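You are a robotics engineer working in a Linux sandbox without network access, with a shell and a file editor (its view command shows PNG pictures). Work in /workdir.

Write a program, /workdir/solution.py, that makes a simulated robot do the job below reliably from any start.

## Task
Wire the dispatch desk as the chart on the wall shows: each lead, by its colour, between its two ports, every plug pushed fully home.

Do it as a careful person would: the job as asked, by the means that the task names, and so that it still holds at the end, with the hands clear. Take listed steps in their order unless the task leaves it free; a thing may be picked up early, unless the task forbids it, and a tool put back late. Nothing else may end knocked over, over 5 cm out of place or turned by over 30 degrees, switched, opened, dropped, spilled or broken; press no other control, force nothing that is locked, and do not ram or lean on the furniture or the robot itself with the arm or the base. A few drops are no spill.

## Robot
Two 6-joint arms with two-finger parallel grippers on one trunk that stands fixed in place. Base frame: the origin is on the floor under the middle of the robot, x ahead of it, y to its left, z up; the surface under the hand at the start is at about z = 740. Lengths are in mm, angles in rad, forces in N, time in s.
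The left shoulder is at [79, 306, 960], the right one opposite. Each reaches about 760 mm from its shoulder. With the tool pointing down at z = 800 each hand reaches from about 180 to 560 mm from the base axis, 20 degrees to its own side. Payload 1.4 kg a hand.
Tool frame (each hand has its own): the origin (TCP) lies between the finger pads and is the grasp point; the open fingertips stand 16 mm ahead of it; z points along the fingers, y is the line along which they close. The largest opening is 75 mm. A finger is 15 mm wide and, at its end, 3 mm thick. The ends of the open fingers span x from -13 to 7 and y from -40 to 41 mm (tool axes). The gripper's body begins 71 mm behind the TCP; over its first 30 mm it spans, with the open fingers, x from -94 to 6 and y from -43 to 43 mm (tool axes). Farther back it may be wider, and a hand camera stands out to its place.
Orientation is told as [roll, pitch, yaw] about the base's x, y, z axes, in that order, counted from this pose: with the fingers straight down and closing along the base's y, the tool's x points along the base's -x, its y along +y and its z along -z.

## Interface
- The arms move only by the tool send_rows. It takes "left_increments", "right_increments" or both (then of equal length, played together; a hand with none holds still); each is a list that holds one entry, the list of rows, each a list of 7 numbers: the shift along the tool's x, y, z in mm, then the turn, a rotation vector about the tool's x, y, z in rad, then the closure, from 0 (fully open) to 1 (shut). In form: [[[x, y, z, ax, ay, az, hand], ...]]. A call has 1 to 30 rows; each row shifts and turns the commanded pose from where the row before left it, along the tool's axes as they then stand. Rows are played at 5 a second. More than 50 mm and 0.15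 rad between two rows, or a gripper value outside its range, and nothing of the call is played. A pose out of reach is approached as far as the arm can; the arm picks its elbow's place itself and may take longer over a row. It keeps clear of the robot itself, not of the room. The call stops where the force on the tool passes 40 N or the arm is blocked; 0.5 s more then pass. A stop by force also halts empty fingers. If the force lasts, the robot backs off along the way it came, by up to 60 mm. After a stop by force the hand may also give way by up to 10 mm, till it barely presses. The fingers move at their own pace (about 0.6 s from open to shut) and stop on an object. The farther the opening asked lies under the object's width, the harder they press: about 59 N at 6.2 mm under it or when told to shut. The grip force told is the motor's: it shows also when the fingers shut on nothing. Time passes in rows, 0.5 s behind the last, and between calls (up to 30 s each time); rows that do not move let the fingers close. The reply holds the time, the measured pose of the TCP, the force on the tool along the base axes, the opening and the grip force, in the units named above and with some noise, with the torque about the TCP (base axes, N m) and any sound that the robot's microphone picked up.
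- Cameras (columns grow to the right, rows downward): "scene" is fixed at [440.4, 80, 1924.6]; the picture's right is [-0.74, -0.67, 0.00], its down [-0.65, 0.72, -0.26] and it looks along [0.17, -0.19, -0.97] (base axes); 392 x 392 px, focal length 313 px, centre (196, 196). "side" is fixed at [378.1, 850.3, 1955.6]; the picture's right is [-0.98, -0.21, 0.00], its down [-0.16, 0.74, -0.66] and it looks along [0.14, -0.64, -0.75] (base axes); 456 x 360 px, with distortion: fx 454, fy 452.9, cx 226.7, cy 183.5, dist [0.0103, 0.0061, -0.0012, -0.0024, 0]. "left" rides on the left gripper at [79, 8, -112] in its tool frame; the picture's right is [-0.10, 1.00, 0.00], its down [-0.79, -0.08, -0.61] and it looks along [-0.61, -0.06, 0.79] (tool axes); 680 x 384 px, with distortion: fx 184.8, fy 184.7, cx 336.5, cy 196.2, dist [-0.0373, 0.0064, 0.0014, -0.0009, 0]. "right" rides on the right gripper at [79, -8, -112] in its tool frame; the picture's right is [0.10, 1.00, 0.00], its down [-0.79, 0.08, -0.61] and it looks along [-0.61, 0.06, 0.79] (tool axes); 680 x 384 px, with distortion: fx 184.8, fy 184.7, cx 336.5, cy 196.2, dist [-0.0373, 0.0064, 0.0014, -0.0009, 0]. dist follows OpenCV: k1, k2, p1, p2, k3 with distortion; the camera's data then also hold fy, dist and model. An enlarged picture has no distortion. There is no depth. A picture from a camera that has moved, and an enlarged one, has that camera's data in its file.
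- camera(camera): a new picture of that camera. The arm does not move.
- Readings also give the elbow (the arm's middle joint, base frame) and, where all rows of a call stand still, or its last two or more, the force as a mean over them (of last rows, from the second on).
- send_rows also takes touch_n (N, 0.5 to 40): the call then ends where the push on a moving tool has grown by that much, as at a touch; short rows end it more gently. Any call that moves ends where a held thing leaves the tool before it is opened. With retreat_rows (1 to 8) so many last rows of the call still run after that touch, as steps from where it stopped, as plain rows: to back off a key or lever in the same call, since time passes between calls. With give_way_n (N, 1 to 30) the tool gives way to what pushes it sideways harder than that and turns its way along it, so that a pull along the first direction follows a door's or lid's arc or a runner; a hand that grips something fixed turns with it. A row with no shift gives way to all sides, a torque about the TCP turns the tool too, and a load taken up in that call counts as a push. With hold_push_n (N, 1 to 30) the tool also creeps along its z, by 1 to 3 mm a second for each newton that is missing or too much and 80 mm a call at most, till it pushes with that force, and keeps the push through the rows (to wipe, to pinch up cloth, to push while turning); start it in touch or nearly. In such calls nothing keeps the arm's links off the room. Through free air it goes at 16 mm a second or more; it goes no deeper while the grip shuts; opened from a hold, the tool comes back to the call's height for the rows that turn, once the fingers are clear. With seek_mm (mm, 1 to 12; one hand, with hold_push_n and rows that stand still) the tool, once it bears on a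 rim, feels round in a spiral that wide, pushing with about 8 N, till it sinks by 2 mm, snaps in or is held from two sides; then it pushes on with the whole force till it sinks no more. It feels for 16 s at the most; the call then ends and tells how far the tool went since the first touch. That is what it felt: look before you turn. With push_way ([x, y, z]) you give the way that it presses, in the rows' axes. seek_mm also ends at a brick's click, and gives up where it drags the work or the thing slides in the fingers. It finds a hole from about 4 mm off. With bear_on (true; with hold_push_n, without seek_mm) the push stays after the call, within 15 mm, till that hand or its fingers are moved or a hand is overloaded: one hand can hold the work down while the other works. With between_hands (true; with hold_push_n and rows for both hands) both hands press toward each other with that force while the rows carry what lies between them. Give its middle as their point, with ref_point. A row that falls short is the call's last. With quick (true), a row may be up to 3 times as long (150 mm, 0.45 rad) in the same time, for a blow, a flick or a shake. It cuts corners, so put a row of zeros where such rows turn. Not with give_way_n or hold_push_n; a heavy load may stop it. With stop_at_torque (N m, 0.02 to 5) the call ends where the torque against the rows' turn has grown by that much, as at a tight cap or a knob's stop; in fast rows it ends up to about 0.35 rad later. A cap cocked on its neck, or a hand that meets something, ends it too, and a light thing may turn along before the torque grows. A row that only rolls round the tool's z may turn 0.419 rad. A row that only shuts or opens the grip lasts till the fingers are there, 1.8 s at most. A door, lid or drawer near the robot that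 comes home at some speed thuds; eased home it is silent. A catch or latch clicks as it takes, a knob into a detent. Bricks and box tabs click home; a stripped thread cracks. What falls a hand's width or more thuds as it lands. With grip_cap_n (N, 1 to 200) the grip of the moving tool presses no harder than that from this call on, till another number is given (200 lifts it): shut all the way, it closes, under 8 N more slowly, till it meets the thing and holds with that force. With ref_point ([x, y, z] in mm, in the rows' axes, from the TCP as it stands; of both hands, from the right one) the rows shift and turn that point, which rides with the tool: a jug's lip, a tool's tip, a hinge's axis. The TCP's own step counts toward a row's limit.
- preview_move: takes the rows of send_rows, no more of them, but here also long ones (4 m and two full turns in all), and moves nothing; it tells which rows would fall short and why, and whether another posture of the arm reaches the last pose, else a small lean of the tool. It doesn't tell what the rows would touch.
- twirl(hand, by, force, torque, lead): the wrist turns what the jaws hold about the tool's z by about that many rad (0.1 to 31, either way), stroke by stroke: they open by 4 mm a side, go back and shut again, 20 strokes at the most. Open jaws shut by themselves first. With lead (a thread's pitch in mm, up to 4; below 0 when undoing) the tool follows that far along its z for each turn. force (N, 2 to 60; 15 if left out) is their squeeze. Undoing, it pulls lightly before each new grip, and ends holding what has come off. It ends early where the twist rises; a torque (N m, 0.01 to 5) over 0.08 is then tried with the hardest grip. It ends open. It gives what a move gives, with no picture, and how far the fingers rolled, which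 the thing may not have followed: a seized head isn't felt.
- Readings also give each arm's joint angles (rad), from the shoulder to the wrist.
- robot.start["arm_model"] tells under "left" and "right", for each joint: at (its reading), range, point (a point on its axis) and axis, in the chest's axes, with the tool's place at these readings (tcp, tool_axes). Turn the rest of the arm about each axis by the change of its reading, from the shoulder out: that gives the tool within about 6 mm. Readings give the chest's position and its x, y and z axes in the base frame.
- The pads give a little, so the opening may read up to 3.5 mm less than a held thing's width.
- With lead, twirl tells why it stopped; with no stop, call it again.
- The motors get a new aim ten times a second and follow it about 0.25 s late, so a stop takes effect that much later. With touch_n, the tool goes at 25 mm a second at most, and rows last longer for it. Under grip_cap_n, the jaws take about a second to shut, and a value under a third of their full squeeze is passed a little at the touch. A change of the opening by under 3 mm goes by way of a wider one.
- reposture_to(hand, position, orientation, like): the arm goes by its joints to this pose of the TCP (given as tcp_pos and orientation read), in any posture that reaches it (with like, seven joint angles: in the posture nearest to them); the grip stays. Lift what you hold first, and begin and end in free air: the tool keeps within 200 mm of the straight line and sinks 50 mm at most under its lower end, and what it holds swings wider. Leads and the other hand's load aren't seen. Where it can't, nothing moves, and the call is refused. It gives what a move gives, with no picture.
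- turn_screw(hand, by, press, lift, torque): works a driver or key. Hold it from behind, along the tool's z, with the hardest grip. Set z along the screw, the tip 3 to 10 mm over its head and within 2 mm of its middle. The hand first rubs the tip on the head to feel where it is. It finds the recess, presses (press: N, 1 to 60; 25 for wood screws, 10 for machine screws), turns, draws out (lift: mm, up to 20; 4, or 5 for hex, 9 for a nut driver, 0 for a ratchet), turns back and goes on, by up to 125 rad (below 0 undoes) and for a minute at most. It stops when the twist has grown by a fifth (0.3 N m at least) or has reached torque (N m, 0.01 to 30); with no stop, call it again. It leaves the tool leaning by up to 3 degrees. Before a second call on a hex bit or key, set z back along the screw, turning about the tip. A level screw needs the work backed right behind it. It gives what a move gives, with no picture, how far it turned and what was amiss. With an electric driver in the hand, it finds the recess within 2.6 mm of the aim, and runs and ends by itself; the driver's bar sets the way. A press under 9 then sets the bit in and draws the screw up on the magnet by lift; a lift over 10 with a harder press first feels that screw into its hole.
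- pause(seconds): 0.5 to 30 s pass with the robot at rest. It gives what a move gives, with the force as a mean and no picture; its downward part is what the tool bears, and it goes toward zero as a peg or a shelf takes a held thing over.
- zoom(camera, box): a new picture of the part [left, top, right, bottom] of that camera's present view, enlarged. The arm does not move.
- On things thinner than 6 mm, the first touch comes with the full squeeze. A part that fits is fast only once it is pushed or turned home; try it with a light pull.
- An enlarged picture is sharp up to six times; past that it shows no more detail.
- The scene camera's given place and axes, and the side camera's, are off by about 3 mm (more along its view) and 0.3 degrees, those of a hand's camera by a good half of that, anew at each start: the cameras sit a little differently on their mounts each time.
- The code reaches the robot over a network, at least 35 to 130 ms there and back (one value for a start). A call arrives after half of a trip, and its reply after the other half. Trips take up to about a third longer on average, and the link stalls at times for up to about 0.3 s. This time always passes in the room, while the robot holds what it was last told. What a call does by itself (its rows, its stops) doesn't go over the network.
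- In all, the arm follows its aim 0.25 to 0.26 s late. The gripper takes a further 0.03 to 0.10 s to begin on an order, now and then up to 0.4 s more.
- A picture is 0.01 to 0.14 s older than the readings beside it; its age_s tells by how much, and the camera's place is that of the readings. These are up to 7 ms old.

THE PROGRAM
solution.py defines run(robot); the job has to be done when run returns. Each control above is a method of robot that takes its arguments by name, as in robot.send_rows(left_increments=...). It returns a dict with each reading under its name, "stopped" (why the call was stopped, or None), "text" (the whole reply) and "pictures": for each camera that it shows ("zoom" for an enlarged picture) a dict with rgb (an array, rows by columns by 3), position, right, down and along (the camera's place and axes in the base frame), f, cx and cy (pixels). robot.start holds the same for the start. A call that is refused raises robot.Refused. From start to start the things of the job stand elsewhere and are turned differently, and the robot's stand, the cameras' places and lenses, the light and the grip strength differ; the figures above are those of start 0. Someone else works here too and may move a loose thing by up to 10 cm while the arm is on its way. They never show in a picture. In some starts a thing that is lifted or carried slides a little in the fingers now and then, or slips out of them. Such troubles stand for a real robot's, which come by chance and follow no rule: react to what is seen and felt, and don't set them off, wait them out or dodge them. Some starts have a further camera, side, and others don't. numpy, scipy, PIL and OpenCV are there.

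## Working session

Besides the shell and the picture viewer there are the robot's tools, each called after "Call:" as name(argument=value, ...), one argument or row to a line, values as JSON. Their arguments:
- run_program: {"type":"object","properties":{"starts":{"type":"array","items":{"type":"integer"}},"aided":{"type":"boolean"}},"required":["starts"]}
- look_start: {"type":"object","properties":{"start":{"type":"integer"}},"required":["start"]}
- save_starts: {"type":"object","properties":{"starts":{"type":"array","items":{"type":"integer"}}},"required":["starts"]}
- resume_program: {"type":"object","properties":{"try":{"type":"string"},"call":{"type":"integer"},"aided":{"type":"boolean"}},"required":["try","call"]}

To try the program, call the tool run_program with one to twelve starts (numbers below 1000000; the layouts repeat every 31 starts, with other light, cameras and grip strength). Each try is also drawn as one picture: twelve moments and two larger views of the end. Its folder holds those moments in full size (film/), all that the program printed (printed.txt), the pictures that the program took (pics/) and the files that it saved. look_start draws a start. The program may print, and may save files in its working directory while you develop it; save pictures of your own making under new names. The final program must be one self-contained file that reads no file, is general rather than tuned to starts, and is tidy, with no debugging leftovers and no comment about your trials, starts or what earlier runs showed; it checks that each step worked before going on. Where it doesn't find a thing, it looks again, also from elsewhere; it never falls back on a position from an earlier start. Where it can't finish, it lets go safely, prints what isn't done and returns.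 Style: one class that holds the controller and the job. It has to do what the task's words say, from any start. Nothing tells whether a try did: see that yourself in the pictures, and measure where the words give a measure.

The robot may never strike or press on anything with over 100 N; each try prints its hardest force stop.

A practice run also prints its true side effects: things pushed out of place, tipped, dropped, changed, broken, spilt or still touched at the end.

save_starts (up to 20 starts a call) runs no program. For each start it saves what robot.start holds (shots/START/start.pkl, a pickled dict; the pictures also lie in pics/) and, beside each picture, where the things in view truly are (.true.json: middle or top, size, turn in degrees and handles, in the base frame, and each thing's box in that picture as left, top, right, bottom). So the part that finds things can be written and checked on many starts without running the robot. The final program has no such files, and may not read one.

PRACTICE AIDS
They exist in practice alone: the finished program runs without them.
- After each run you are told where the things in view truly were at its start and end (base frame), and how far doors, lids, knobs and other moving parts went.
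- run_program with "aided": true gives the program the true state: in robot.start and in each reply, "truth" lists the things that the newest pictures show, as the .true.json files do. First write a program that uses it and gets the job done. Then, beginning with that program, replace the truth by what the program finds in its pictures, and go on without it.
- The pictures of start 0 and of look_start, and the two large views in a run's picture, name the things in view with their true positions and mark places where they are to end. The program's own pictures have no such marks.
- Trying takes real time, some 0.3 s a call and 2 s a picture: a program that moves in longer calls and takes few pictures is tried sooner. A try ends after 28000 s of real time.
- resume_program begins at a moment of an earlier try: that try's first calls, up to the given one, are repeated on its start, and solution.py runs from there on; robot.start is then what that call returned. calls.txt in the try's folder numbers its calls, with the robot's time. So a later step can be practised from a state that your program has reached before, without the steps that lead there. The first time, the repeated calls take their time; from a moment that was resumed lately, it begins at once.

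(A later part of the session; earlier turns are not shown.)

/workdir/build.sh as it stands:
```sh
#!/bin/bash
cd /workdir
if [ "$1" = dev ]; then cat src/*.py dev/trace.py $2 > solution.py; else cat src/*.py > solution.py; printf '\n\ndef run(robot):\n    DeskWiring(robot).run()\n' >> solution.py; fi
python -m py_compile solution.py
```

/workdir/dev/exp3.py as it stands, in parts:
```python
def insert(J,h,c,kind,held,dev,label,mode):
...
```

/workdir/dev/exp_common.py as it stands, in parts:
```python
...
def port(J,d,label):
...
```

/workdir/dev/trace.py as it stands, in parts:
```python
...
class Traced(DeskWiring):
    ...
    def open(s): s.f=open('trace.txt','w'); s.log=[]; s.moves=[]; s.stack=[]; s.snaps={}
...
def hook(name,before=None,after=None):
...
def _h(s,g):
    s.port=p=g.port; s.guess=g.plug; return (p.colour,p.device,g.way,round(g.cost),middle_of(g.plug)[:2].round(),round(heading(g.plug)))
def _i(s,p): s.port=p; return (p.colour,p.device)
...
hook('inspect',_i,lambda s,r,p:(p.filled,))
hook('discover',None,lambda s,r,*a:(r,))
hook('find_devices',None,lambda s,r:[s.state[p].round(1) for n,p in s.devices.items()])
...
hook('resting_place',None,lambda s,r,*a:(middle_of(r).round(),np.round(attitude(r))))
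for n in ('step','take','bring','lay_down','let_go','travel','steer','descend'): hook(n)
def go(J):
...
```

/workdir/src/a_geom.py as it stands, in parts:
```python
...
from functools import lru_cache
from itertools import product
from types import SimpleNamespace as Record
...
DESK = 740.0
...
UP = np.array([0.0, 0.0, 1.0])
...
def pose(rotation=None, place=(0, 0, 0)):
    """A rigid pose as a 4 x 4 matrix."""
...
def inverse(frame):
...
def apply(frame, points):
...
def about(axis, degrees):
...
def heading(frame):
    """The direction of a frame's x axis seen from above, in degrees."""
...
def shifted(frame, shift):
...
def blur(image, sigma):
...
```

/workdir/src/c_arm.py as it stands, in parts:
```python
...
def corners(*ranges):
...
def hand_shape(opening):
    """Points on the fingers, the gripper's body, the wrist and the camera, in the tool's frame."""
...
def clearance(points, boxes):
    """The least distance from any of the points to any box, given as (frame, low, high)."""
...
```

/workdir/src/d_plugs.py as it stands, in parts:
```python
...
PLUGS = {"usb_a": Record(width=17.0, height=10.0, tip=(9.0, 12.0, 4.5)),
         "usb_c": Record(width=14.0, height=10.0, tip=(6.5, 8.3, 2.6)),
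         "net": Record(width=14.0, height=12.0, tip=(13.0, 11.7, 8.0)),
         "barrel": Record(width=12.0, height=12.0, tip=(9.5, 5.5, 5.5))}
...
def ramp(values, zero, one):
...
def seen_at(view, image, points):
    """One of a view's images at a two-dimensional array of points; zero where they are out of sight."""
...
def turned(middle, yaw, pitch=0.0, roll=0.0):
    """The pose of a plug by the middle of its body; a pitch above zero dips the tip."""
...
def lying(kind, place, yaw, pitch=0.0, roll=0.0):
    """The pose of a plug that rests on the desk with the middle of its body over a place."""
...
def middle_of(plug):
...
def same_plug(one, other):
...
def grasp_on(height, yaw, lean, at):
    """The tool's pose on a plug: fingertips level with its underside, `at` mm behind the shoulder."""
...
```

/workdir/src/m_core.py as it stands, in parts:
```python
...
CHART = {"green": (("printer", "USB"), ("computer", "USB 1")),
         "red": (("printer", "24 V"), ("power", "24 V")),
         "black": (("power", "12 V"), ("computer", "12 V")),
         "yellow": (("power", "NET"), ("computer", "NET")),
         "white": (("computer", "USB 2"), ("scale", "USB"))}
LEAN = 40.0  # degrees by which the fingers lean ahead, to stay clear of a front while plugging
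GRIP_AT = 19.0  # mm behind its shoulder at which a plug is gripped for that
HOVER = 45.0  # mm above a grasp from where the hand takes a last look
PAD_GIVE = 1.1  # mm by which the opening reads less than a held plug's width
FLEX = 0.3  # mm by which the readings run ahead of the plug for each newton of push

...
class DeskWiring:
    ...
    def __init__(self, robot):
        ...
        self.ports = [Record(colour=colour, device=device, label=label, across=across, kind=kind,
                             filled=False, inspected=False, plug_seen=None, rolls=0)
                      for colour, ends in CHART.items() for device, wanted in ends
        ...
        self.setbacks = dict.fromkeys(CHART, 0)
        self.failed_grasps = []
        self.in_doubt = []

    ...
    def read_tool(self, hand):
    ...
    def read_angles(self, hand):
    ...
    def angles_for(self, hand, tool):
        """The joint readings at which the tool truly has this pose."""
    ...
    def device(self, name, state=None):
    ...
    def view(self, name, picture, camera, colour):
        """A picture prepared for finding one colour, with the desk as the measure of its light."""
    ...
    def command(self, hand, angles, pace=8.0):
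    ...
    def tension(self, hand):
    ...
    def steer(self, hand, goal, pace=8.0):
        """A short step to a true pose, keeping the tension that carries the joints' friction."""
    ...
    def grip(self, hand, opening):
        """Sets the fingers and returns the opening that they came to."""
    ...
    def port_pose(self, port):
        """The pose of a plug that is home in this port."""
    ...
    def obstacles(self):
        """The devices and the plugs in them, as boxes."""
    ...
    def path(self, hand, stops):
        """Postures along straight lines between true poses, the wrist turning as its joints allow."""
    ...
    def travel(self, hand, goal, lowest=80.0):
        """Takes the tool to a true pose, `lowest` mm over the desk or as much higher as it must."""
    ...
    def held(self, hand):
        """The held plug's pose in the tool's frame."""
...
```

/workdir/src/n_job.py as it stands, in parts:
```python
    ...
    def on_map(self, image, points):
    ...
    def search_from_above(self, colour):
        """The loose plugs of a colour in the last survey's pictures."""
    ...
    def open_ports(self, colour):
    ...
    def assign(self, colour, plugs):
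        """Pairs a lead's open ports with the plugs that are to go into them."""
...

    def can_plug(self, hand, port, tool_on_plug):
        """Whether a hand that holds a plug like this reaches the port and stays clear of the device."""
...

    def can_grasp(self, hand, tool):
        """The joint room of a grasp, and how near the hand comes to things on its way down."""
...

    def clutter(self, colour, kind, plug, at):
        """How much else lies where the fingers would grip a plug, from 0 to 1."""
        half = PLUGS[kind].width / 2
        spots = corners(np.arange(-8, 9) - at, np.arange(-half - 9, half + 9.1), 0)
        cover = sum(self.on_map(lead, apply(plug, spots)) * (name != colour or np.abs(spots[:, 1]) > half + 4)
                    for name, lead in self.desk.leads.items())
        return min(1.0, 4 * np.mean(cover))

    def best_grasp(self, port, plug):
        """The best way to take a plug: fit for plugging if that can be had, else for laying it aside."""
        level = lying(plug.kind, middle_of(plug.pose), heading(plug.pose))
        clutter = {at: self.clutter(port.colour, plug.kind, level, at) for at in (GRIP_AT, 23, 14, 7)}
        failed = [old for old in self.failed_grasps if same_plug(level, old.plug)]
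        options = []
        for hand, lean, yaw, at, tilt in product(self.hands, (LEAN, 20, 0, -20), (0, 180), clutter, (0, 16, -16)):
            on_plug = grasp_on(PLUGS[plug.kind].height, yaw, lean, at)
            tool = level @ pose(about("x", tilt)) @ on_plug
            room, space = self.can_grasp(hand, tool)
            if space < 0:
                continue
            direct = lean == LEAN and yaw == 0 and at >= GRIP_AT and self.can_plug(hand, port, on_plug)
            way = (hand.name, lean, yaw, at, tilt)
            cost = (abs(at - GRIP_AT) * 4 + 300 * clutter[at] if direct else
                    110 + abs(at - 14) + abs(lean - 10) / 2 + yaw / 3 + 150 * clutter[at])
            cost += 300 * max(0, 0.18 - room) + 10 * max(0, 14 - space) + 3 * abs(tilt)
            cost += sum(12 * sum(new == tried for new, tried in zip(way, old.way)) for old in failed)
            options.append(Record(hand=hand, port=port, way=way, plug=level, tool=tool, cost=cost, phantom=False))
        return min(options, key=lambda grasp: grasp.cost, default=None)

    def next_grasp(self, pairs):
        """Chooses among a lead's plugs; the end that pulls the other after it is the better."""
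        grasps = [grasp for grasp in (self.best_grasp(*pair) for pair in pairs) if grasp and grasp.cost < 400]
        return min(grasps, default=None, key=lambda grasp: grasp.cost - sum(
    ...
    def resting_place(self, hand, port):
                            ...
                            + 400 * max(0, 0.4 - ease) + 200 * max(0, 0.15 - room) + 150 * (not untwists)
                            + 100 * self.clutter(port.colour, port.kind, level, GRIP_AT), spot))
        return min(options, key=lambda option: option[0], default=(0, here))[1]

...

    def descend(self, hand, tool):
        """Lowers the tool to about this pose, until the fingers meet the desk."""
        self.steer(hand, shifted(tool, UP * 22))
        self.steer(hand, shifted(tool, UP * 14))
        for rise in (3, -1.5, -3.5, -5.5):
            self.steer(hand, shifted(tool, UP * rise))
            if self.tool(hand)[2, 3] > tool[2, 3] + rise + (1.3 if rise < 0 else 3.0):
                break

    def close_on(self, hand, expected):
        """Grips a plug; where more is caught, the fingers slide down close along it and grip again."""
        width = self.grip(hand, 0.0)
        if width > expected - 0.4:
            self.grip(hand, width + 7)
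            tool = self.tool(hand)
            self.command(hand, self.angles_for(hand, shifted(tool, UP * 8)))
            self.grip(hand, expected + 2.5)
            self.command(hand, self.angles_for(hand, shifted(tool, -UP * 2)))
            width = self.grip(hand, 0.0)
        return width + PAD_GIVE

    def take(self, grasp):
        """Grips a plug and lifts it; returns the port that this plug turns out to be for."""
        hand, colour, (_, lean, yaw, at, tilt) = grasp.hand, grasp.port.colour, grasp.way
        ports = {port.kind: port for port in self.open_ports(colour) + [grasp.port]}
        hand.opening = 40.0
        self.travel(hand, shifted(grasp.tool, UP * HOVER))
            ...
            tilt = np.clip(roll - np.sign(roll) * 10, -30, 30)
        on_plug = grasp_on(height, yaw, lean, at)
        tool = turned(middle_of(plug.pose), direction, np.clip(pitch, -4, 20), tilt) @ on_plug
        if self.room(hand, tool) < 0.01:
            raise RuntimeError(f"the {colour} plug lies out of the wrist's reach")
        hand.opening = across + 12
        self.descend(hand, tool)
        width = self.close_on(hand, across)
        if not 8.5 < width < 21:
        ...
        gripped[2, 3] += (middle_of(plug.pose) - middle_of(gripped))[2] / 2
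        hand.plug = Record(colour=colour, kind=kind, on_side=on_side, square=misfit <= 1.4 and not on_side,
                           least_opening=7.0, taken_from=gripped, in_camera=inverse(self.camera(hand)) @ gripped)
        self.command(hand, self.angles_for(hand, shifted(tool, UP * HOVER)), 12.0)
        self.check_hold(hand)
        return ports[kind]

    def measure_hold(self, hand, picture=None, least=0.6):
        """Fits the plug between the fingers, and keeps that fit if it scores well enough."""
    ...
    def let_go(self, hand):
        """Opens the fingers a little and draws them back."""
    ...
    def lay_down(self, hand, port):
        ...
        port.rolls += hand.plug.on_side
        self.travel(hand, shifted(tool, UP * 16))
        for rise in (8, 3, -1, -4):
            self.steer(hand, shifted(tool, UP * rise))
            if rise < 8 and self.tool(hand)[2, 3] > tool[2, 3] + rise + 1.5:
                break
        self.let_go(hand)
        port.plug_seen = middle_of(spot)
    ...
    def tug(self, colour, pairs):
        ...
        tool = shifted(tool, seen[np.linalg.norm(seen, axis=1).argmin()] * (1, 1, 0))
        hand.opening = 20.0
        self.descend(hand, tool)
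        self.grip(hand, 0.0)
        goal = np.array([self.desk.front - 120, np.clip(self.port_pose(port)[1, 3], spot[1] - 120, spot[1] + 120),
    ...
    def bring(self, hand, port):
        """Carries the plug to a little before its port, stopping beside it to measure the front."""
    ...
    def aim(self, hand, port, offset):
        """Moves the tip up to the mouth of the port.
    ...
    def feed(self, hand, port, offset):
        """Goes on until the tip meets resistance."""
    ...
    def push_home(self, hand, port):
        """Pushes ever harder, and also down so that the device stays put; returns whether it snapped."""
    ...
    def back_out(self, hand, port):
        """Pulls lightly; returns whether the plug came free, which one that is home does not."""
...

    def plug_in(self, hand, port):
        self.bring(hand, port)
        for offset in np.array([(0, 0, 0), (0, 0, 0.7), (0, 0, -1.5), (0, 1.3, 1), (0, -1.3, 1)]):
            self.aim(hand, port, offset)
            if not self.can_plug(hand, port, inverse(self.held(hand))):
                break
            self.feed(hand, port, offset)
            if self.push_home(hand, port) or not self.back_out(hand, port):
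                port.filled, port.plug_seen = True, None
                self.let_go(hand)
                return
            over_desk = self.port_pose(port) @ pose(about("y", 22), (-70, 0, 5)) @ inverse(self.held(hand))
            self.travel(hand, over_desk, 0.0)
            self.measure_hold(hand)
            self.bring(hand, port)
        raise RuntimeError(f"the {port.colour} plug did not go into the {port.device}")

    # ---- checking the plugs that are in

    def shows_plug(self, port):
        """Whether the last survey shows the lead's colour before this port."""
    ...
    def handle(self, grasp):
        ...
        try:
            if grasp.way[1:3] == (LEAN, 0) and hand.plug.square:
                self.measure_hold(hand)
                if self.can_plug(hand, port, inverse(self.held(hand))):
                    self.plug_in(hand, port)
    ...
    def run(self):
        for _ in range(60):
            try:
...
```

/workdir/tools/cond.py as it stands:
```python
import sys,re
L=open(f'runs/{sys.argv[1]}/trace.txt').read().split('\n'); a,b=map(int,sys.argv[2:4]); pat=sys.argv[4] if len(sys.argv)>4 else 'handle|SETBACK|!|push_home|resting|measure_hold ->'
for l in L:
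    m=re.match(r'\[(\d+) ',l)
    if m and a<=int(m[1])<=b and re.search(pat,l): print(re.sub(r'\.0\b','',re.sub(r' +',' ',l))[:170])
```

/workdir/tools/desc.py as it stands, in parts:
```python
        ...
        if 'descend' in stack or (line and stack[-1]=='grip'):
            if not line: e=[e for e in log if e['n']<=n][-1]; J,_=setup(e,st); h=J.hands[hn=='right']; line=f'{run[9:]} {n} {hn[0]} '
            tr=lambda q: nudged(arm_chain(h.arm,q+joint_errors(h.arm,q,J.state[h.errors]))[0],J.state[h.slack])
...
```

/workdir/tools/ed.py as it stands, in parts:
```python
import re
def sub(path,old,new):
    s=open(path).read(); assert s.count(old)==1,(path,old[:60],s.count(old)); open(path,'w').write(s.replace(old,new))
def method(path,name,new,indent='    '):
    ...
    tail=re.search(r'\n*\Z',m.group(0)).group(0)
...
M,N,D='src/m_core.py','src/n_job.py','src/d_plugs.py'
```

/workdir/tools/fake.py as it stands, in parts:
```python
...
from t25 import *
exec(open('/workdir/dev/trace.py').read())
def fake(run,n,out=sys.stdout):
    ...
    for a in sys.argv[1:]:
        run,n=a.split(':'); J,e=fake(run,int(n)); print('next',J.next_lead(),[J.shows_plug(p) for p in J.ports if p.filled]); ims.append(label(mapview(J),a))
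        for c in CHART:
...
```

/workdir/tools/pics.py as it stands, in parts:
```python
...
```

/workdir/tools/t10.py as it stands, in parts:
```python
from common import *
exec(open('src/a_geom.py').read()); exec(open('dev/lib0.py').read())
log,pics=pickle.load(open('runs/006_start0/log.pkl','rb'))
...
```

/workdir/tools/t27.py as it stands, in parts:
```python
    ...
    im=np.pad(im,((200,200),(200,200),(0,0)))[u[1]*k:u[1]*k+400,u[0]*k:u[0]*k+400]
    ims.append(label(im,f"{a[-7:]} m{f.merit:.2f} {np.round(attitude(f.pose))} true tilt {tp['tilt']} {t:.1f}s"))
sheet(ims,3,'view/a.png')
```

View /workdir/view/a.png

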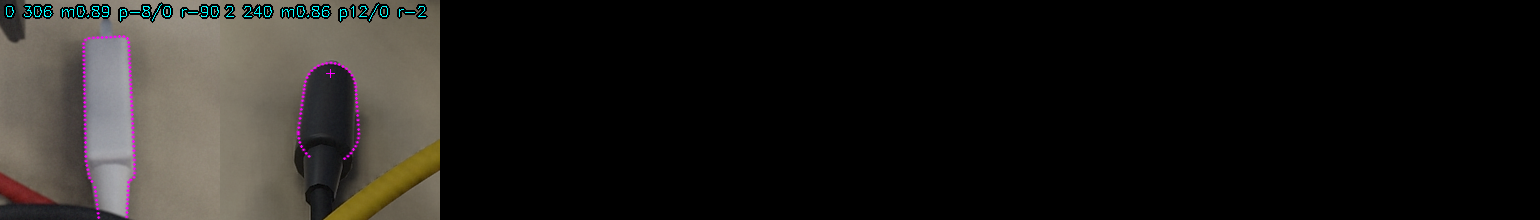

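```bash
cd /workdir && cat > /tmp/e.py <<'E'
exec(open('tools/ed.py').read())
for f in (M,N):
    s=open(f).read().replace('failed_grasps','tried'); open(f,'w').write(s)
sub(M,'plug_seen=None, rolls=0)','plug_seen=None, rolls=0, misses=0)')
sub(M,'FLEX = 0.3 ','AIMS = np.array([(0, 0, 0.4), (0, 0, 1.0), (0, 0, -1.3), (0, 1.3, 0.6), (0, -1.3, 0.6)])  # off a port\'s middle\nFLEX = 0.3 ')
method(N,'next_lead','''
    def lies_under(self, colour, other):
        """Whether a lead is seen in pieces that the other lead joins up."""
        def pieces(mask):
            return (np.bincount(ndimage.label(mask, np.ones((3, 3)))[0][own]) > 40).sum()

        own = self.desk.leads[colour] > 0.3
        cover = ndimage.maximum_filter(self.desk.leads[other] > 0.3, 5) & ndimage.maximum_filter(own, 25)
        return pieces(own | cover) < pieces(own)

    def next_lead(self):
        """A lead that is begun comes first, then those on top, near the devices or with plugs that roll easily."""
        def cost(colour):
            ports, places = self.open_ports(colour), self.desk.points[blur(self.desk.leads[colour], 1.0) > 0.6]
            begun = len(ports) == 1 or any(port.plug_seen is not None for port in ports)
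            distance = self.desk.front - np.median(places[:, 0]) if len(places) else 300
            burden = sum(self.lies_under(colour, other) for other in loose if other != colour)
            return (distance * (0.6 if ports[0].kind == "net" else 1) + 150 * burden - 300 * begun
                    + 35 * self.setbacks[colour])

        loose = [colour for colour in CHART if self.open_ports(colour) and self.setbacks[colour] < 16]
        return min(loose, key=cost, default=None)
''')
method(N,'can_plug','''
    def can_plug(self, hand, port, tool_on_plug, margin):
        """Whether a hand that holds a plug like this reaches the port and stays clear of the device."""
        home = self.port_pose(port) @ tool_on_plug
        before = self.port_pose(port) @ pose(None, (-60, 0, 25)) @ tool_on_plug
        shape = apply(home, hand_shape(16))
        return (self.room(hand, home) > 0.1 + margin / 200 and self.room(hand, before) > 0.03 + margin / 200
                and clearance(shape, self.obstacles()) > margin and shape[:, 2].min() > DESK + 10)
''')
method(N,'best_grasp','''
    def best_grasp(self, port, plug):
        """The best way to take a plug: fit for plugging if that can be had, else for laying it aside."""
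        level = lying(plug.kind, middle_of(plug.pose), heading(plug.pose))
        clutter = {at: self.clutter(port.colour, plug.kind, level, at) for at in (GRIP_AT, 23, 14, 7)}
        tried = [old for old in self.tried if old.port.colour == port.colour and same_plug(level, old.plug)]
        options = []
        for hand, lean, yaw, at, tilt in product(self.hands, (LEAN, LEAN + 6, 20, 0, -20), (0, 180), clutter,
                                                 (0, 14, -14)):
            on_plug = grasp_on(PLUGS[plug.kind].height, yaw, lean, at)
            tool = level @ pose(about("x", tilt)) @ on_plug
            room, space = self.can_grasp(hand, tool)
            if space < 0:
                continue
            direct = lean >= LEAN and yaw == 0 and at >= GRIP_AT and self.can_plug(hand, port, on_plug, 7.0)
            way = (hand.name, lean, yaw, at, tilt)
            cost = (abs(at - GRIP_AT) * 4 + lean - LEAN + 300 * clutter[at] + 6 * abs(tilt) if direct else
                    110 + abs(at - 14) + abs(lean - 10) / 2 + yaw / 3 + 150 * clutter[at] + 3 * abs(tilt))
            cost += 300 * max(0, 0.18 - room) + 10 * max(0, 14 - space)
            cost += sum(12 * sum(new == before for new, before in zip(way, old.way)) for old in tried)
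            options.append(Record(hand=hand, port=port, way=way, plug=level, tool=tool, cost=cost, phantom=False,
                                  gap=5.5 if (clutter[at] > 0.15) != len(tried) % 2 else 10.0))
        return min(options, key=lambda grasp: grasp.cost, default=None)
''')
method(N,'descend','''
    def descend(self, hand, tool):
        """Lowers the tool toward a pose until it bears lightly on something; returns how far above it ends."""
        self.steer(hand, shifted(tool, UP * 12), 5.0)
        rise = self.tool(hand)[2, 3] - tool[2, 3]
        for _ in range(10):
            self.steer(hand, shifted(tool, UP * (rise - 3.5)), 3.0)
            before, rise = rise, self.tool(hand)[2, 3] - tool[2, 3]
            lag = self.read_tool(hand)[2, 3] - hand.aim[2, 3]
            if rise < -7 or lag > (4 if before - rise < 1.2 else 6.5) + max(rise - 2, 0) / 3:
                break
        self.command(hand, self.read_angles(hand) + self.tension(hand) * 3.5 / max(lag, 3.5))
        return rise

    def reach_down(self, hand, tool, opening):
        """Sets the open fingers on the desk, at this pose as seen from above."""
        hand.opening = opening
        tool = shifted(tool, UP * (DESK - apply(tool, hand_shape(round(opening)))[:, 2].min()))
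        self.steer(hand, shifted(tool, UP * 20))
        if self.descend(hand, tool) > 8.5:
            raise RuntimeError("something lies under the fingers")
''')
sub(N,'self.command(hand, self.angles_for(hand, shifted(tool, -UP * 2)))','self.command(hand, self.angles_for(hand, shifted(tool, -UP * 3)), 4.0)')
sub(N,'np.clip(pitch, -4, 20), tilt) @ on_plug','np.clip(pitch - 5, 0, 15), tilt) @ on_plug')
sub(N,'''        hand.opening = across + 12
        self.descend(hand, tool)
''','''        self.reach_down(hand, tool, across + grasp.gap + abs(roll - tilt) / 6)
''')
sub(N,'''        self.command(hand, self.angles_for(hand, shifted(tool, UP * HOVER)), 12.0)''','''        self.command(hand, self.angles_for(hand, shifted(self.tool(hand), UP * HOVER)), 12.0)''')
sub(N,'''        hand.opening = 20.0
        self.descend(hand, tool)
''','''        self.reach_down(hand, tool, 18.0)
''')
sub(N,'''        self.travel(hand, shifted(tool, UP * 16))
        for rise in (8, 3, -1, -4):
            self.steer(hand, shifted(tool, UP * rise))
            if rise < 8 and self.tool(hand)[2, 3] > tool[2, 3] + rise + 1.5:
                break
''','''        self.travel(hand, shifted(tool, UP * 20))
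        self.descend(hand, tool)
''')
method(N,'plug_in','''
    def plug_in(self, hand, port):
        for again in range(3):
            if again:
                over_desk = self.port_pose(port) @ pose(about("y", 22), (-70, 0, 5)) @ inverse(self.held(hand))
                self.travel(hand, over_desk, 0.0)
                self.measure_hold(hand)
            offset = AIMS[port.misses % len(AIMS)]
            self.bring(hand, port)
            self.aim(hand, port, offset)
            if not self.can_plug(hand, port, inverse(self.held(hand)), -3.0):
                break
            self.feed(hand, port, offset)
            if self.push_home(hand, port) or not self.back_out(hand, port):
                port.filled, port.plug_seen = True, None
                self.let_go(hand)
                return
            port.misses += 1
        raise RuntimeError(f"the {port.colour} plug did not go into the {port.device}")
''')
sub(N,'''            if grasp.way[1:3] == (LEAN, 0) and hand.plug.square:
                self.measure_hold(hand)
                if self.can_plug(hand, port, inverse(self.held(hand))):''','''            if hand.plug.square and self.can_plug(hand, port, inverse(self.held(hand)), 0.0):
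                self.measure_hold(hand)
                if self.can_plug(hand, port, inverse(self.held(hand)), 1.0):''')
sub(N,'for _ in range(60):','for _ in range(80):')
E
python /tmp/e.py; cat > tools/t33.py <<'E'
from fake import *
for run in sys.argv[1:]:
    log,moves,st=load(run); sc=[e['n'] for e in log if e['name']=='scene'][::3]
    for n in sc:
        J,e=fake(run,n,open('/dev/null','w'))
        print(run[9:],n+2,' '.join(f'{b[0]}/{a[0]}' for a in CHART for b in CHART if a!=b and J.lies_under(a,b)),'->',J.next_lead(),end=' | ')
    print()
E
python tools/t33.py 013_start0 013_start1; python tools/maps.py 013_start1 0 300
```

```text
0 45 b/r b/w -> black | 0 80 b/g y/g b/r y/b b/w -> yellow | 0 112 y/g b/r b/w -> yellow | 0 147 y/g b/r b/w -> green | 0 166 g/r b/r b/w -> green | 0 196 y/g b/r b/w -> green | 0 231 y/g b/r b/w -> black | 0 268 b/g y/g w/g w/r y/b -> black | 0 303 b/g y/g w/g b/r b/w -> white | 0 323 b/g y/g w/g g/b w/b b/w y/w -> white | 0 341 b/g y/g w/g g/b w/b b/w y/w -> white | 0 360 b/g y/g w/g g/b w/b b/w y/w -> white | 0 371 b/g y/g w/g g/b w/b b/w y/w -> white | 0 395 b/g y/g w/g g/b w/b b/w y/w -> white | 
1 17 w/r -> green | 1 36 w/r g/b -> yellow | 1 68 w/r g/b -> green | 1 144 w/r -> yellow | 1 152 w/r -> yellow | 1 190 b/g w/r b/y -> black | 1 207 w/r b/y -> black | 1 222 w/r b/y -> black | 1 237 w/r b/y -> black | 1 257 b/g w/r b/y -> black | 1 289 b/g w/r b/y -> yellow | 1 442 b/g w/r -> yellow | 
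```

View /workdir/view/a.png

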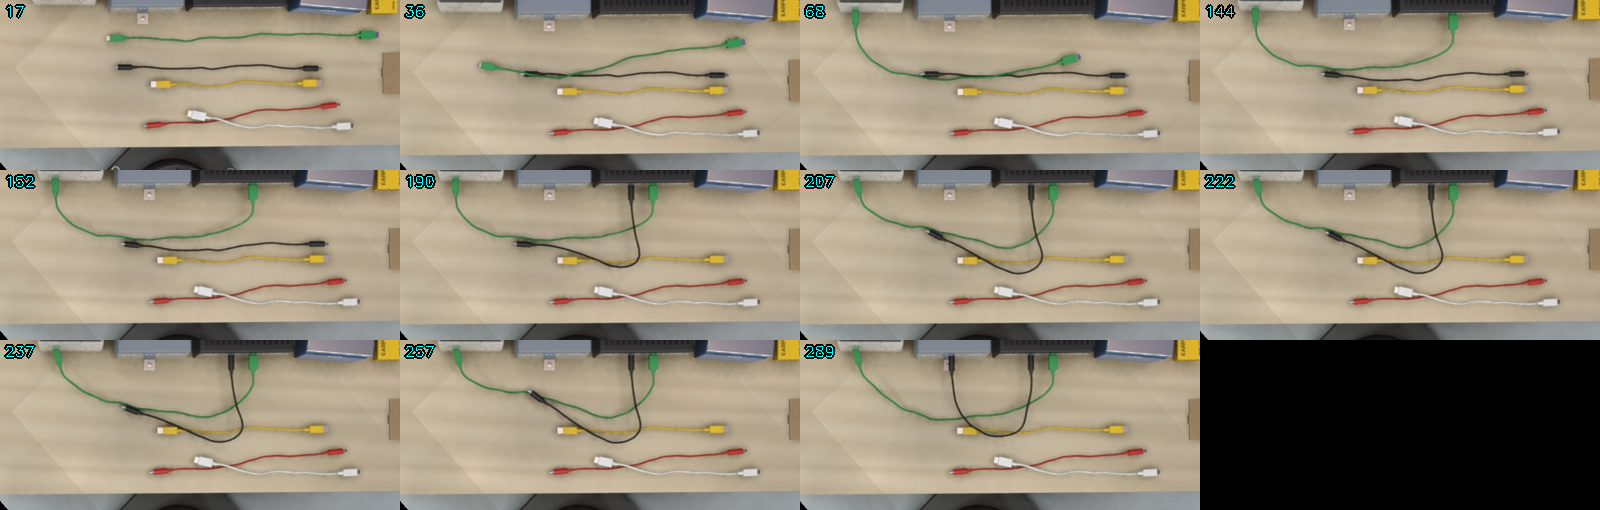

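```bash
cd /workdir && python - <<'E'
import sys; sys.path.insert(0,'tools')
from lib import *
log,moves,st=load('013_start0'); print([(e['n'],e['stack'][-1]) for e in log if 230<e['n']<266 and e['name']!='scene'])
E
python tools/cond.py 013_start0 231 248 'grip|look_at_lying|measure_hold'; S=0.75 python tools/pics.py 013_start0 234 240 241 243 244 245 247 248 249
```

```text
[(234, 'look_at_lying'), (241, 'measure_hold'), (244, 'look_at_port'), (248, 'look_at_port')]
[234 422] look_at_lying -> barrel 0.92 [294.2 -34.3 748.5] [138. -2. 2.] TRUE [285, -44, 746] yaw 138 tilt 89 
[239 429] grip -> 0 10.5 z 2.3 [0.1, 0, 1.3] 
[241 431] measure_hold -> 0.94 [ 28.7 -0.3 -11.9 0.4 1.1 -0.3] 
[248 444] measure_hold -> 0.77 [ 28.7 -0.3 -11.8 0.4 1.1 -0.3] 
```

View /workdir/view/a.png

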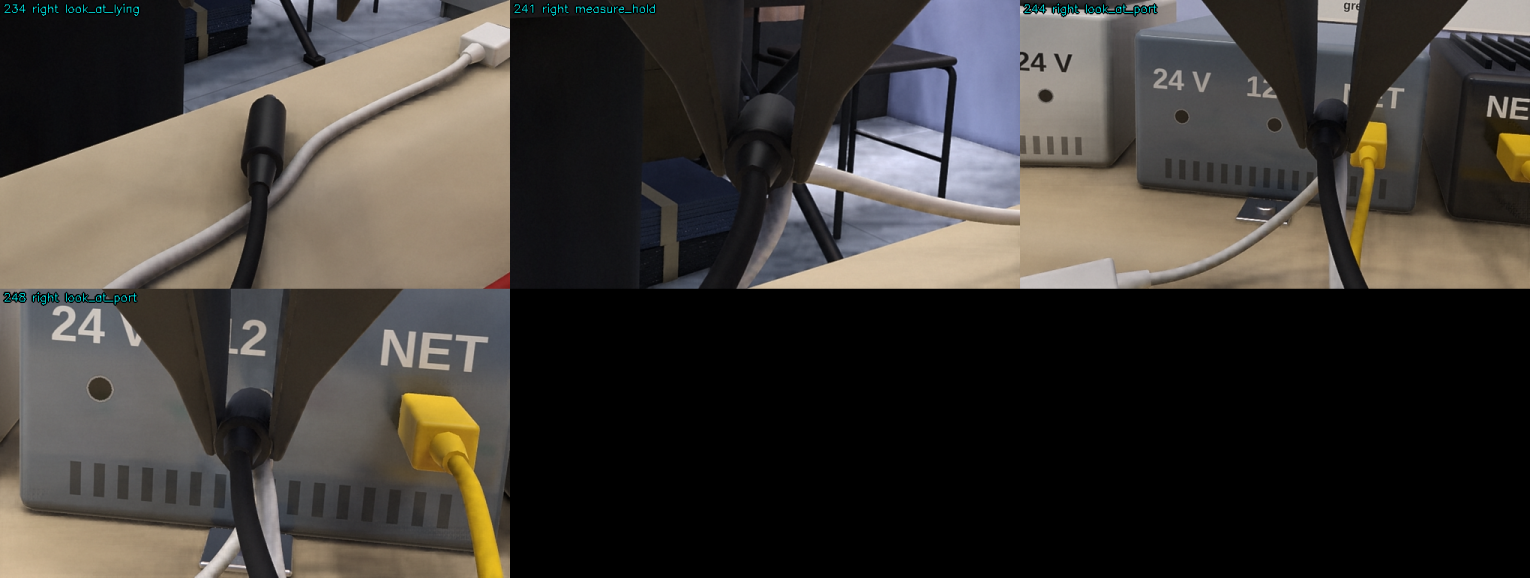

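```bash
cd /workdir && cat > /tmp/e.py <<'E'
exec(open('tools/ed.py').read())
sub('src/a_geom.py','from itertools import product','from itertools import combinations, permutations, product')
method(N,'next_lead','''
    def harm(self, colour, other):
        """How much wiring a lead hinders a loose one: by lifting it, dragging over it or looping over its plugs."""
        own, others = (self.desk.leads[name] + 1e-6 for name in (colour, other))
        first, second = (self.port_pose(port)[:2, 3] for port in self.ports if port.colour == colour)
        run = np.linspace(-1, 1, 41)[:, None]
        loop = (first + second + (first - second) * np.sin(run * np.pi / 2)) / 2 - (1 - run ** 2) * (140, 0)
        gap = self.on_map(ndimage.distance_transform_edt(blur(others, 3.5) < 0.65), loop).min()
        beyond = np.subtract(*(ndimage.center_of_mass(lead ** 2)[0] for lead in (others, own)))
        return 2 * self.lies_under(colour, other) + ramp(gap, 40, 10) + 0.5 * ramp(beyond, -20, 20)

    def next_lead(self):
        """A lead that is begun comes first, else the first in the order that does the least harm."""
        def cost(order):
            ports = self.open_ports(order[0])
            begun = len(ports) == 1 or any(port.plug_seen is not None for port in ports)
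            return sum(harms[pair] for pair in combinations(order, 2)) - 5 * begun + 0.6 * self.setbacks[order[0]]

        loose = [colour for colour in CHART if self.open_ports(colour) and self.setbacks[colour] < 16]
        harms = {pair: self.harm(*pair) for pair in permutations(loose, 2)}
        return min(permutations(loose), key=cost)[0] if loose else None
''')
method(N,'clutter','''
    def clutter(self, colour, kind, plug, at):
        """How much else lies where the fingers would grip a plug; a cable close along it counts as 1."""
        half = PLUGS[kind].width / 2
        spots = corners(np.arange(-8, 9) - at, np.arange(-half - 9, half + 9.1), 0)
        beside = np.abs(spots[:, 1]) - half
        cover = sum(self.on_map(lead, apply(plug, spots)) * (name != colour or beside > 4)
                    for name, lead in self.desk.leads.items())
        return min(2.0, ramp(cover, 0.2, 0.8) @ ramp(beside, 9, 4) / 65)
''')
sub(N,'''            direct = lean >= LEAN and yaw == 0 and at >= GRIP_AT and self.can_plug(hand, port, on_plug, 7.0)
''','''            direct = (lean >= LEAN and yaw == 0 and at >= GRIP_AT and clutter[at] < 0.25
                      and self.can_plug(hand, port, on_plug, 7.0))
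''')
sub(N,'yaw / 3 + 150 * clutter[at]','yaw / 3 + 60 * clutter[at]')
sub(N,'gap=5.5 if (clutter[at] > 0.15) != len(tried) % 2 else 10.0))','gap=6.0 if clutter[at] > 0.03 else 10.0, crowded=clutter[at] >= 0.25))')
sub(N,'+ 100 * self.clutter(port.colour, port.kind, level, GRIP_AT)','+ 150 * self.clutter(port.colour, port.kind, level, GRIP_AT)')
method(N,'descend','''
    def descend(self, hand, tool, lowest=-7.0):
        """Lowers the tool through a pose until it bears lightly on something; returns how far above it ends."""
        rise = self.tool(hand)[2, 3] - tool[2, 3]
        for _ in range(12):
            self.steer(hand, shifted(tool, UP * max(min(rise - 3.5, 0.55 * rise), lowest)), max(3.0, rise / 5))
            before, rise = rise, self.tool(hand)[2, 3] - tool[2, 3]
            lag = self.read_tool(hand)[2, 3] - hand.aim[2, 3]
            if rise < lowest + 0.7 or lag > (4 if before - rise < 1.2 else 6.5) + np.clip(rise - 2, 0, 9) / 3:
                break
        if lag > 4:
            self.command(hand, self.read_angles(hand) + self.tension(hand) * 3 / lag)
        return rise
''')
method(N,'reach_down','''
    def reach_down(self, hand, tool, opening, level=DESK):
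        """Sets the fingertips on what lies at this level, the tool having this pose as seen from above."""
        hand.opening = opening
        tool = shifted(tool, UP * (level - apply(tool, hand_shape(round(opening)))[:, 2].min()))
        rise = self.descend(hand, tool)
        if rise > 8.5:
            raise RuntimeError("something lies under the fingers")
        return shifted(tool, UP * rise)
''')
sub(N,'''        on_plug = grasp_on(height, yaw, lean, at)
        tool = turned(''','''        depth = height - 3.5 * grasp.crowded
        on_plug = grasp_on(2 * depth - height, yaw, lean, at)
        tool = turned(''')
sub(N,'''        self.reach_down(hand, tool, across + grasp.gap + abs(roll - tilt) / 6)
''','''        opening = across + grasp.gap + abs(roll - tilt) / 6
        if grasp.crowded:
            on_top = self.reach_down(hand, tool, 2.0, DESK + height)
            self.command(hand, self.angles_for(hand, shifted(on_top, UP * 3)))
            self.grip(hand, opening)
            self.descend(hand, shifted(on_top, -UP * depth), 0.0)
        else:
            self.reach_down(hand, tool, opening)
''')
sub(N,'''square=misfit <= 1.4 and not on_side,
                           least_opening=7.0, taken_from=gripped, in_camera''','''least_opening=7.0, taken_from=gripped,
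                           square=misfit <= 1.4 and not on_side and not grasp.crowded,
                           in_camera''')
sub(N,'''        """Grips a plug and lifts it; returns the port that this plug turns out to be for."""''','''        """Grips a plug and lifts it; returns the port that this plug turns out to be for.

        Where it lies crowded, the fingers feel for its top and grip it above the cables beside it.
        """''')
s=open('dev/trace.py').read().replace('CAP=700','CAP=1000').replace("g.way,round(g.cost)","g.way,g.gap,'CROWDED'*int(g.crowded),round(g.cost)").replace(",'steer','descend'): hook(n)",",'steer'): hook(n)\nhook('descend',None,lambda s,r,*a:(round(r,1),))")
s=s.replace("hook('discover',None,lambda s,r,*a:(r,))","hook('discover',None,lambda s,r,*a:(s.known,))")
open('dev/trace.py','w').write(s)
E
python /tmp/e.py; cat > tools/t33.py <<'E'
from fake import *
for a in sys.argv[1:]:
    run,*ns=a.split(':'); log,moves,st=load(run); sc=[int(n)-2 for n in ns] or [e['n'] for e in log if e['name']=='scene'][::3]
    for n in sc:
        J,e=fake(run,n,open('/dev/null','w')); t=time.time(); nl=J.next_lead(); t=time.time()-t; out=[]
        for c in CHART:
            for port,p in J.assign(c,J.search_from_above(c)):
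                out.append(f"{c[0]}{middle_of(p.pose)[1]:.0f}:"+','.join(f"{J.clutter(c,p.kind,p.pose,at):.2f}".lstrip('0') for at in (7,19)).replace('.00','0'))
        print(run[9:],n+2,nl,f'{t:.1f}s',*out)
E
python tools/t33.py 013_start0:45:80:166:196:231:303 013_start1:17:144:190:289 & python tools/t33.py 013_start2 013_start3 > /tmp/o; wait; cat /tmp/o
```

```text
0 45 black 0.4s g92:.16,0 g-408:0,.02 r12:0,0 r-338:0,0 b-44:.17,.61 b-381:0,0 y-35:0,0 y-328:.01,.01 w88:0,0 w-204:0,0
0 80 yellow 0.6s g101:.10,0 g-399:0,.01 r21:.02,0 r-329:0,0 b-35:.14,.60 b-371:0,0 y-235:.06,.65 w97:0,0 w-195:0,0
0 166 black 0.3s g91:.08,0 g-377:0,.01 r20:.98,.30 r-330:0,0 b-35:.22,.68 b-372:0,0 w97:0,0 w-195:0,0
0 196 green 0.3s g-229:.72,.95 r20:.01,0 r-330:0,0 b-35:.22,.72 b-373:0,0 w97:0,0 w-196:0,0
0 231 black 0.1s r20:0,0 r-330:0,0 b-35:.23,.69 b-374:0,0 w96:0,0 w-196:0,0
0 303 white 0.0s r20:.01,0 r-330:0,0 w83:.13,0 w-39:0,0
1 17 yellow 0.6s g229:.06,0 g-271:0,0 r155:.01,0 r-195:0,0 b213:.14,0 b-159:0,0 y136:0,0 y-155:0,0 w65:.23,.63 w-224:0,0
1 144 yellow 0.3s r160:.02,0 r-190:0,0 b218:.67,.62 b-153:0,0 y141:0,0 y-150:0,0 w70:.23,.57 w-220:0,0
1 190 black 0.2s r160:.02,0 r-190:0,0 b234:.64,.58 y141:0,0 y-150:0,0 w70:.22,.57 w-220:0,0
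1 289 yellow 0.1s r160:.02,0 r-190:0,0 y141:.16,.76 y-150:0,0 w70:.21,.57 w-220:0,0
2 19 black 0.6s g113:.03,0 g-389:0,.05 r41:.06,0 r-311:0,0 b82:.17,0 b-290:0,0 y77:.06,0 y-215:.40,.49 w35:0,0 w-257:0,0
2 39 black 0.6s g165:.03,0 g-304:.10,.12 r45:1.18,.99 r-307:0,0 b87:.16,0 b-286:0,0 y82:.26,0 y-210:.37,.46 w41:0,0 w-251:0,0
2 91 green 0.7s g-196:.03,.03 r47:.06,0 r-305:0,0 b89:.15,0 b-284:0,0 y83:1.06,.92 y-209:.32,.47 w42:0,0 w-250:0,0
2 128 black 0.4s r46:.05,0 r-306:0,0 b88:.16,0 b-285:0,0 y83:.12,0 y-210:.32,.44 w41:0,0 w-251:0,0
2 146 yellow 0.4s r46:.05,0 r-306:0,0 b88:.16,0 b-285:0,0 y70:.04,0 y-220:.42,.31 w41:0,0 w-252:0,0
2 180 yellow 0.4s r49:.04,0 r-304:0,0 b90:.16,0 b-283:0,0 y-187:.67,.17 w43:0,0 w-249:0,0
2 217 black 0.2s r50:.06,0 r-302:0,0 b90:.16,0 b-282:0,0 w44:0,0 w-249:0,0
2 238 black 0.1s r49:.05,0 r-302:0,0 b85:.14,0 b-273:0,0 w44:0,0 w-248:0,0
2 306 black 0.2s r45:.07,.04 r-302:0,0 b83:.16,0 b-245:0,0 w44:.01,.03 w-248:0,0
2 339 black 0.2s r45:.05,.03 r-302:0,0 b-194:0,0 w44:0,.03 w-249:0,0
2 373 red 0.1s r46:.06,0 r-302:0,0 w44:0,.01 w-248:0,0
2 385 white 0.1s r-303:0,0 w-246:0,0
2 417 red 0.1s r79:.03,.73 w46:.09,0 w-246:0,0
2 436 red 0.1s r136:.03,0 w45:0,0 w-247:0,0
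3 19 yellow 0.5s g75:.01,.04 g-427:.18,0 r-103:0,0 r-454:.01,0 b-23:0,0 b-396:.16,0 y-63:0,0 y-355:.55,.60 w-38:0,0 w-333:0,0
3 36 green 0.4s g124:.33,.57 g-343:.09,0 r-95:0,0 r-446:.01,0 b-15:0,0 b-388:.16,0 y-54:.04,.51 y-346:.55,.59 w-30:0,0 w-325:0,0
3 68 green 0.5s g-278:.08,0 r-96:0,0 r-447:.02,0 b-17:.56,.62 b-389:.14,0 y-56:0,0 y-348:.51,.54 w-31:0,0 w-326:0,0
3 100 yellow 0.3s r-96:0,0 r-447:.01,0 b-17:0,0 b-389:.16,0 y-56:0,0 y-348:.54,.56 w-31:0,0 w-326:0,0
3 131 yellow 0.3s r-96:0,0 r-446:0,0 b-16:0,0 b-388:.16,0 y-277:.62,.63 w-30:0,0 w-326:0,0
3 161 black 0.2s r-96:0,0 r-447:.01,0 b-16:0,0 b-388:.17,0 w-30:0,0 w-326:0,0
3 195 black 0.2s r-96:0,0 r-447:.01,0 b-333:.16,0 w-31:0,0 w-326:0,0
3 229 red 0.1s r-96:0,0 r-447:.01,0 w-31:0,0 w-326:0,0
3 260 red 0.1s r-174:.02,0 w-30:0,0 w-325:0,0
3 292 white 0.0s w-30:0,0 w-325:0,0
3 323 white 0.0s w-184:0,0
3 384 None 0.0s
```

```bash
cd /workdir && cat > tools/t34.py <<'E'
from fake import *
ims=[]
for run,n,c,y in (('013_start3',19,'yellow',-355),('013_start2',19,'yellow',-215),('013_start1',17,'white',65),('013_start0',80,'yellow',-235),('013_start0',196,'green',-229),('013_start1',289,'yellow',141),('013_start3',36,'green',124),('013_start1',190,'black',234)):
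    J,e=fake(run,n-2,open('/dev/null','w')); d=J.desk
    p=min(J.search_from_above(c),key=lambda p:abs(middle_of(p.pose)[1]-y)); u=np.int32(middle_of(p.pose)-d.points[0,0])
    top=np.zeros(d.points.shape,np.float32)
    for t in d.tiles: v=J.view('scene',t.picture,t.camera,'black'); top[:,t.own]=seen_at(v,v.balanced,d.points[:,t.own])
    cut=lambda a:cv2.resize(a[u[0]-32:u[0]+32,u[1]-32:u[1]+32],None,fx=3,fy=3,interpolation=cv2.INTER_CUBIC)
    L=sum(d.leads[k][...,None]*np.array(v) for k,v in dict(green=(0,200,0),red=(255,0,0),black=(0,0,255),yellow=(200,200,0),white=(255,255,255)).items())
    ims.append(label(np.vstack([np.uint8(np.clip(cut(L),0,255)),np.uint8(np.clip(cut(top)*200,0,255))]),f'{run[9:]} {n}'))
sheet(ims,8,'view/a.png')
E
python tools/t34.py
```

```text
(no output)
```

View /workdir/view/a.png

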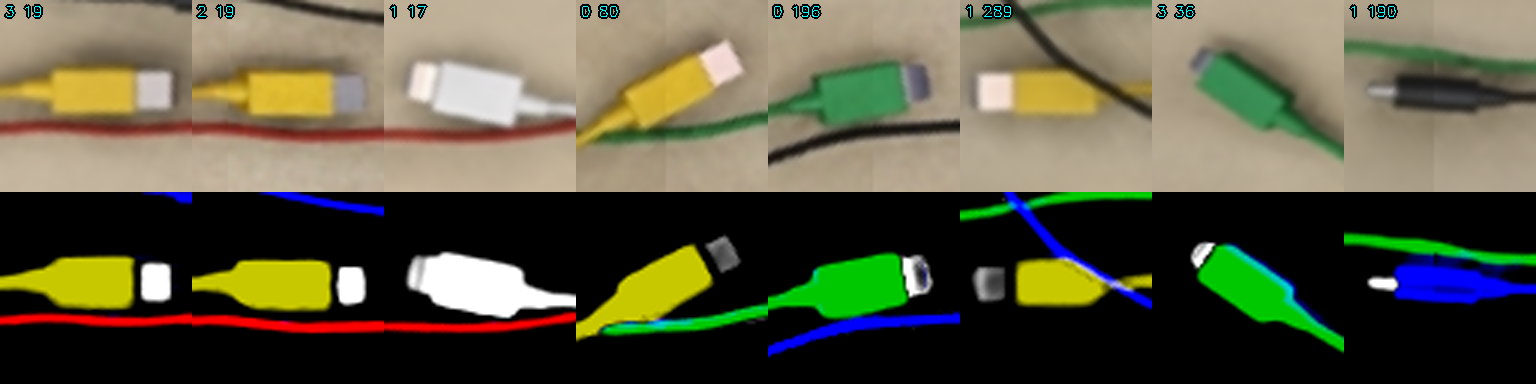

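```bash
cd /workdir && cat > /tmp/e.py <<'E'
exec(open('tools/ed.py').read())
sub(N,'''        cover = sum(self.on_map(lead, apply(plug, spots)) * (name != colour or beside > 4)
                    for name, lead in self.desk.leads.items())
        return min(2.0, ramp(cover, 0.2, 0.8) @ ramp(beside, 9, 4) / 65)''','''        cover = sum(self.on_map(lead, apply(plug, spots)) * (name != colour or np.sign(beside - 4))
                    for name, lead in self.desk.leads.items())
        return min(2.0, ramp(cover, 0.3, 0.8) @ (ramp(beside, 9, 4) * (beside > -2)) / 65)''')
sub(N,'''            direct = (lean >= LEAN and yaw == 0 and at >= GRIP_AT and clutter[at] < 0.25
''','''            crowded = clutter[at] >= 0.25
            direct = (lean >= LEAN and yaw == 0 and at >= GRIP_AT and not (crowded and plug.kind == "barrel")
''')
sub(N,'crowded=clutter[at] >= 0.25))','crowded=crowded))')
sub(N,'lean - LEAN + 300 * clutter[at]','lean - LEAN + 150 * clutter[at]')
sub(N,'and not grasp.crowded,','and not (grasp.crowded and kind == "barrel"),')
E
python /tmp/e.py; python tools/t33.py 013_start3:36:68 013_start0:80:196:231 013_start1:289; ./build.sh dev
```

```text
3 36 green 0.6s g124:0,0 g-343:0,0 r-95:0,0 r-446:0,0 b-15:0,0 b-388:0,0 y-54:.03,.48 y-346:.51,.56 w-30:0,0 w-325:0,0
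3 68 green 0.5s g-278:0,0 r-96:0,0 r-447:0,0 b-17:.54,.59 b-389:0,0 y-56:0,0 y-348:.47,.51 w-31:0,0 w-326:0,0
0 80 yellow 0.6s g101:0,0 g-399:0,0 r21:0,0 r-329:0,0 b-35:.04,.57 b-371:0,0 y-235:.05,.60 w97:0,0 w-195:0,0
0 196 green 0.3s g-229:.67,.86 r20:0,0 r-330:0,0 b-35:.13,.66 b-373:0,0 w97:0,0 w-196:0,0
0 231 black 0.2s r20:0,0 r-330:0,0 b-35:.13,.64 b-374:0,0 w96:0,0 w-196:0,0
1 289 yellow 0.2s r160:0,0 r-190:0,0 y141:.14,.48 y-150:0,0 w70:.20,.54 w-220:0,0
```

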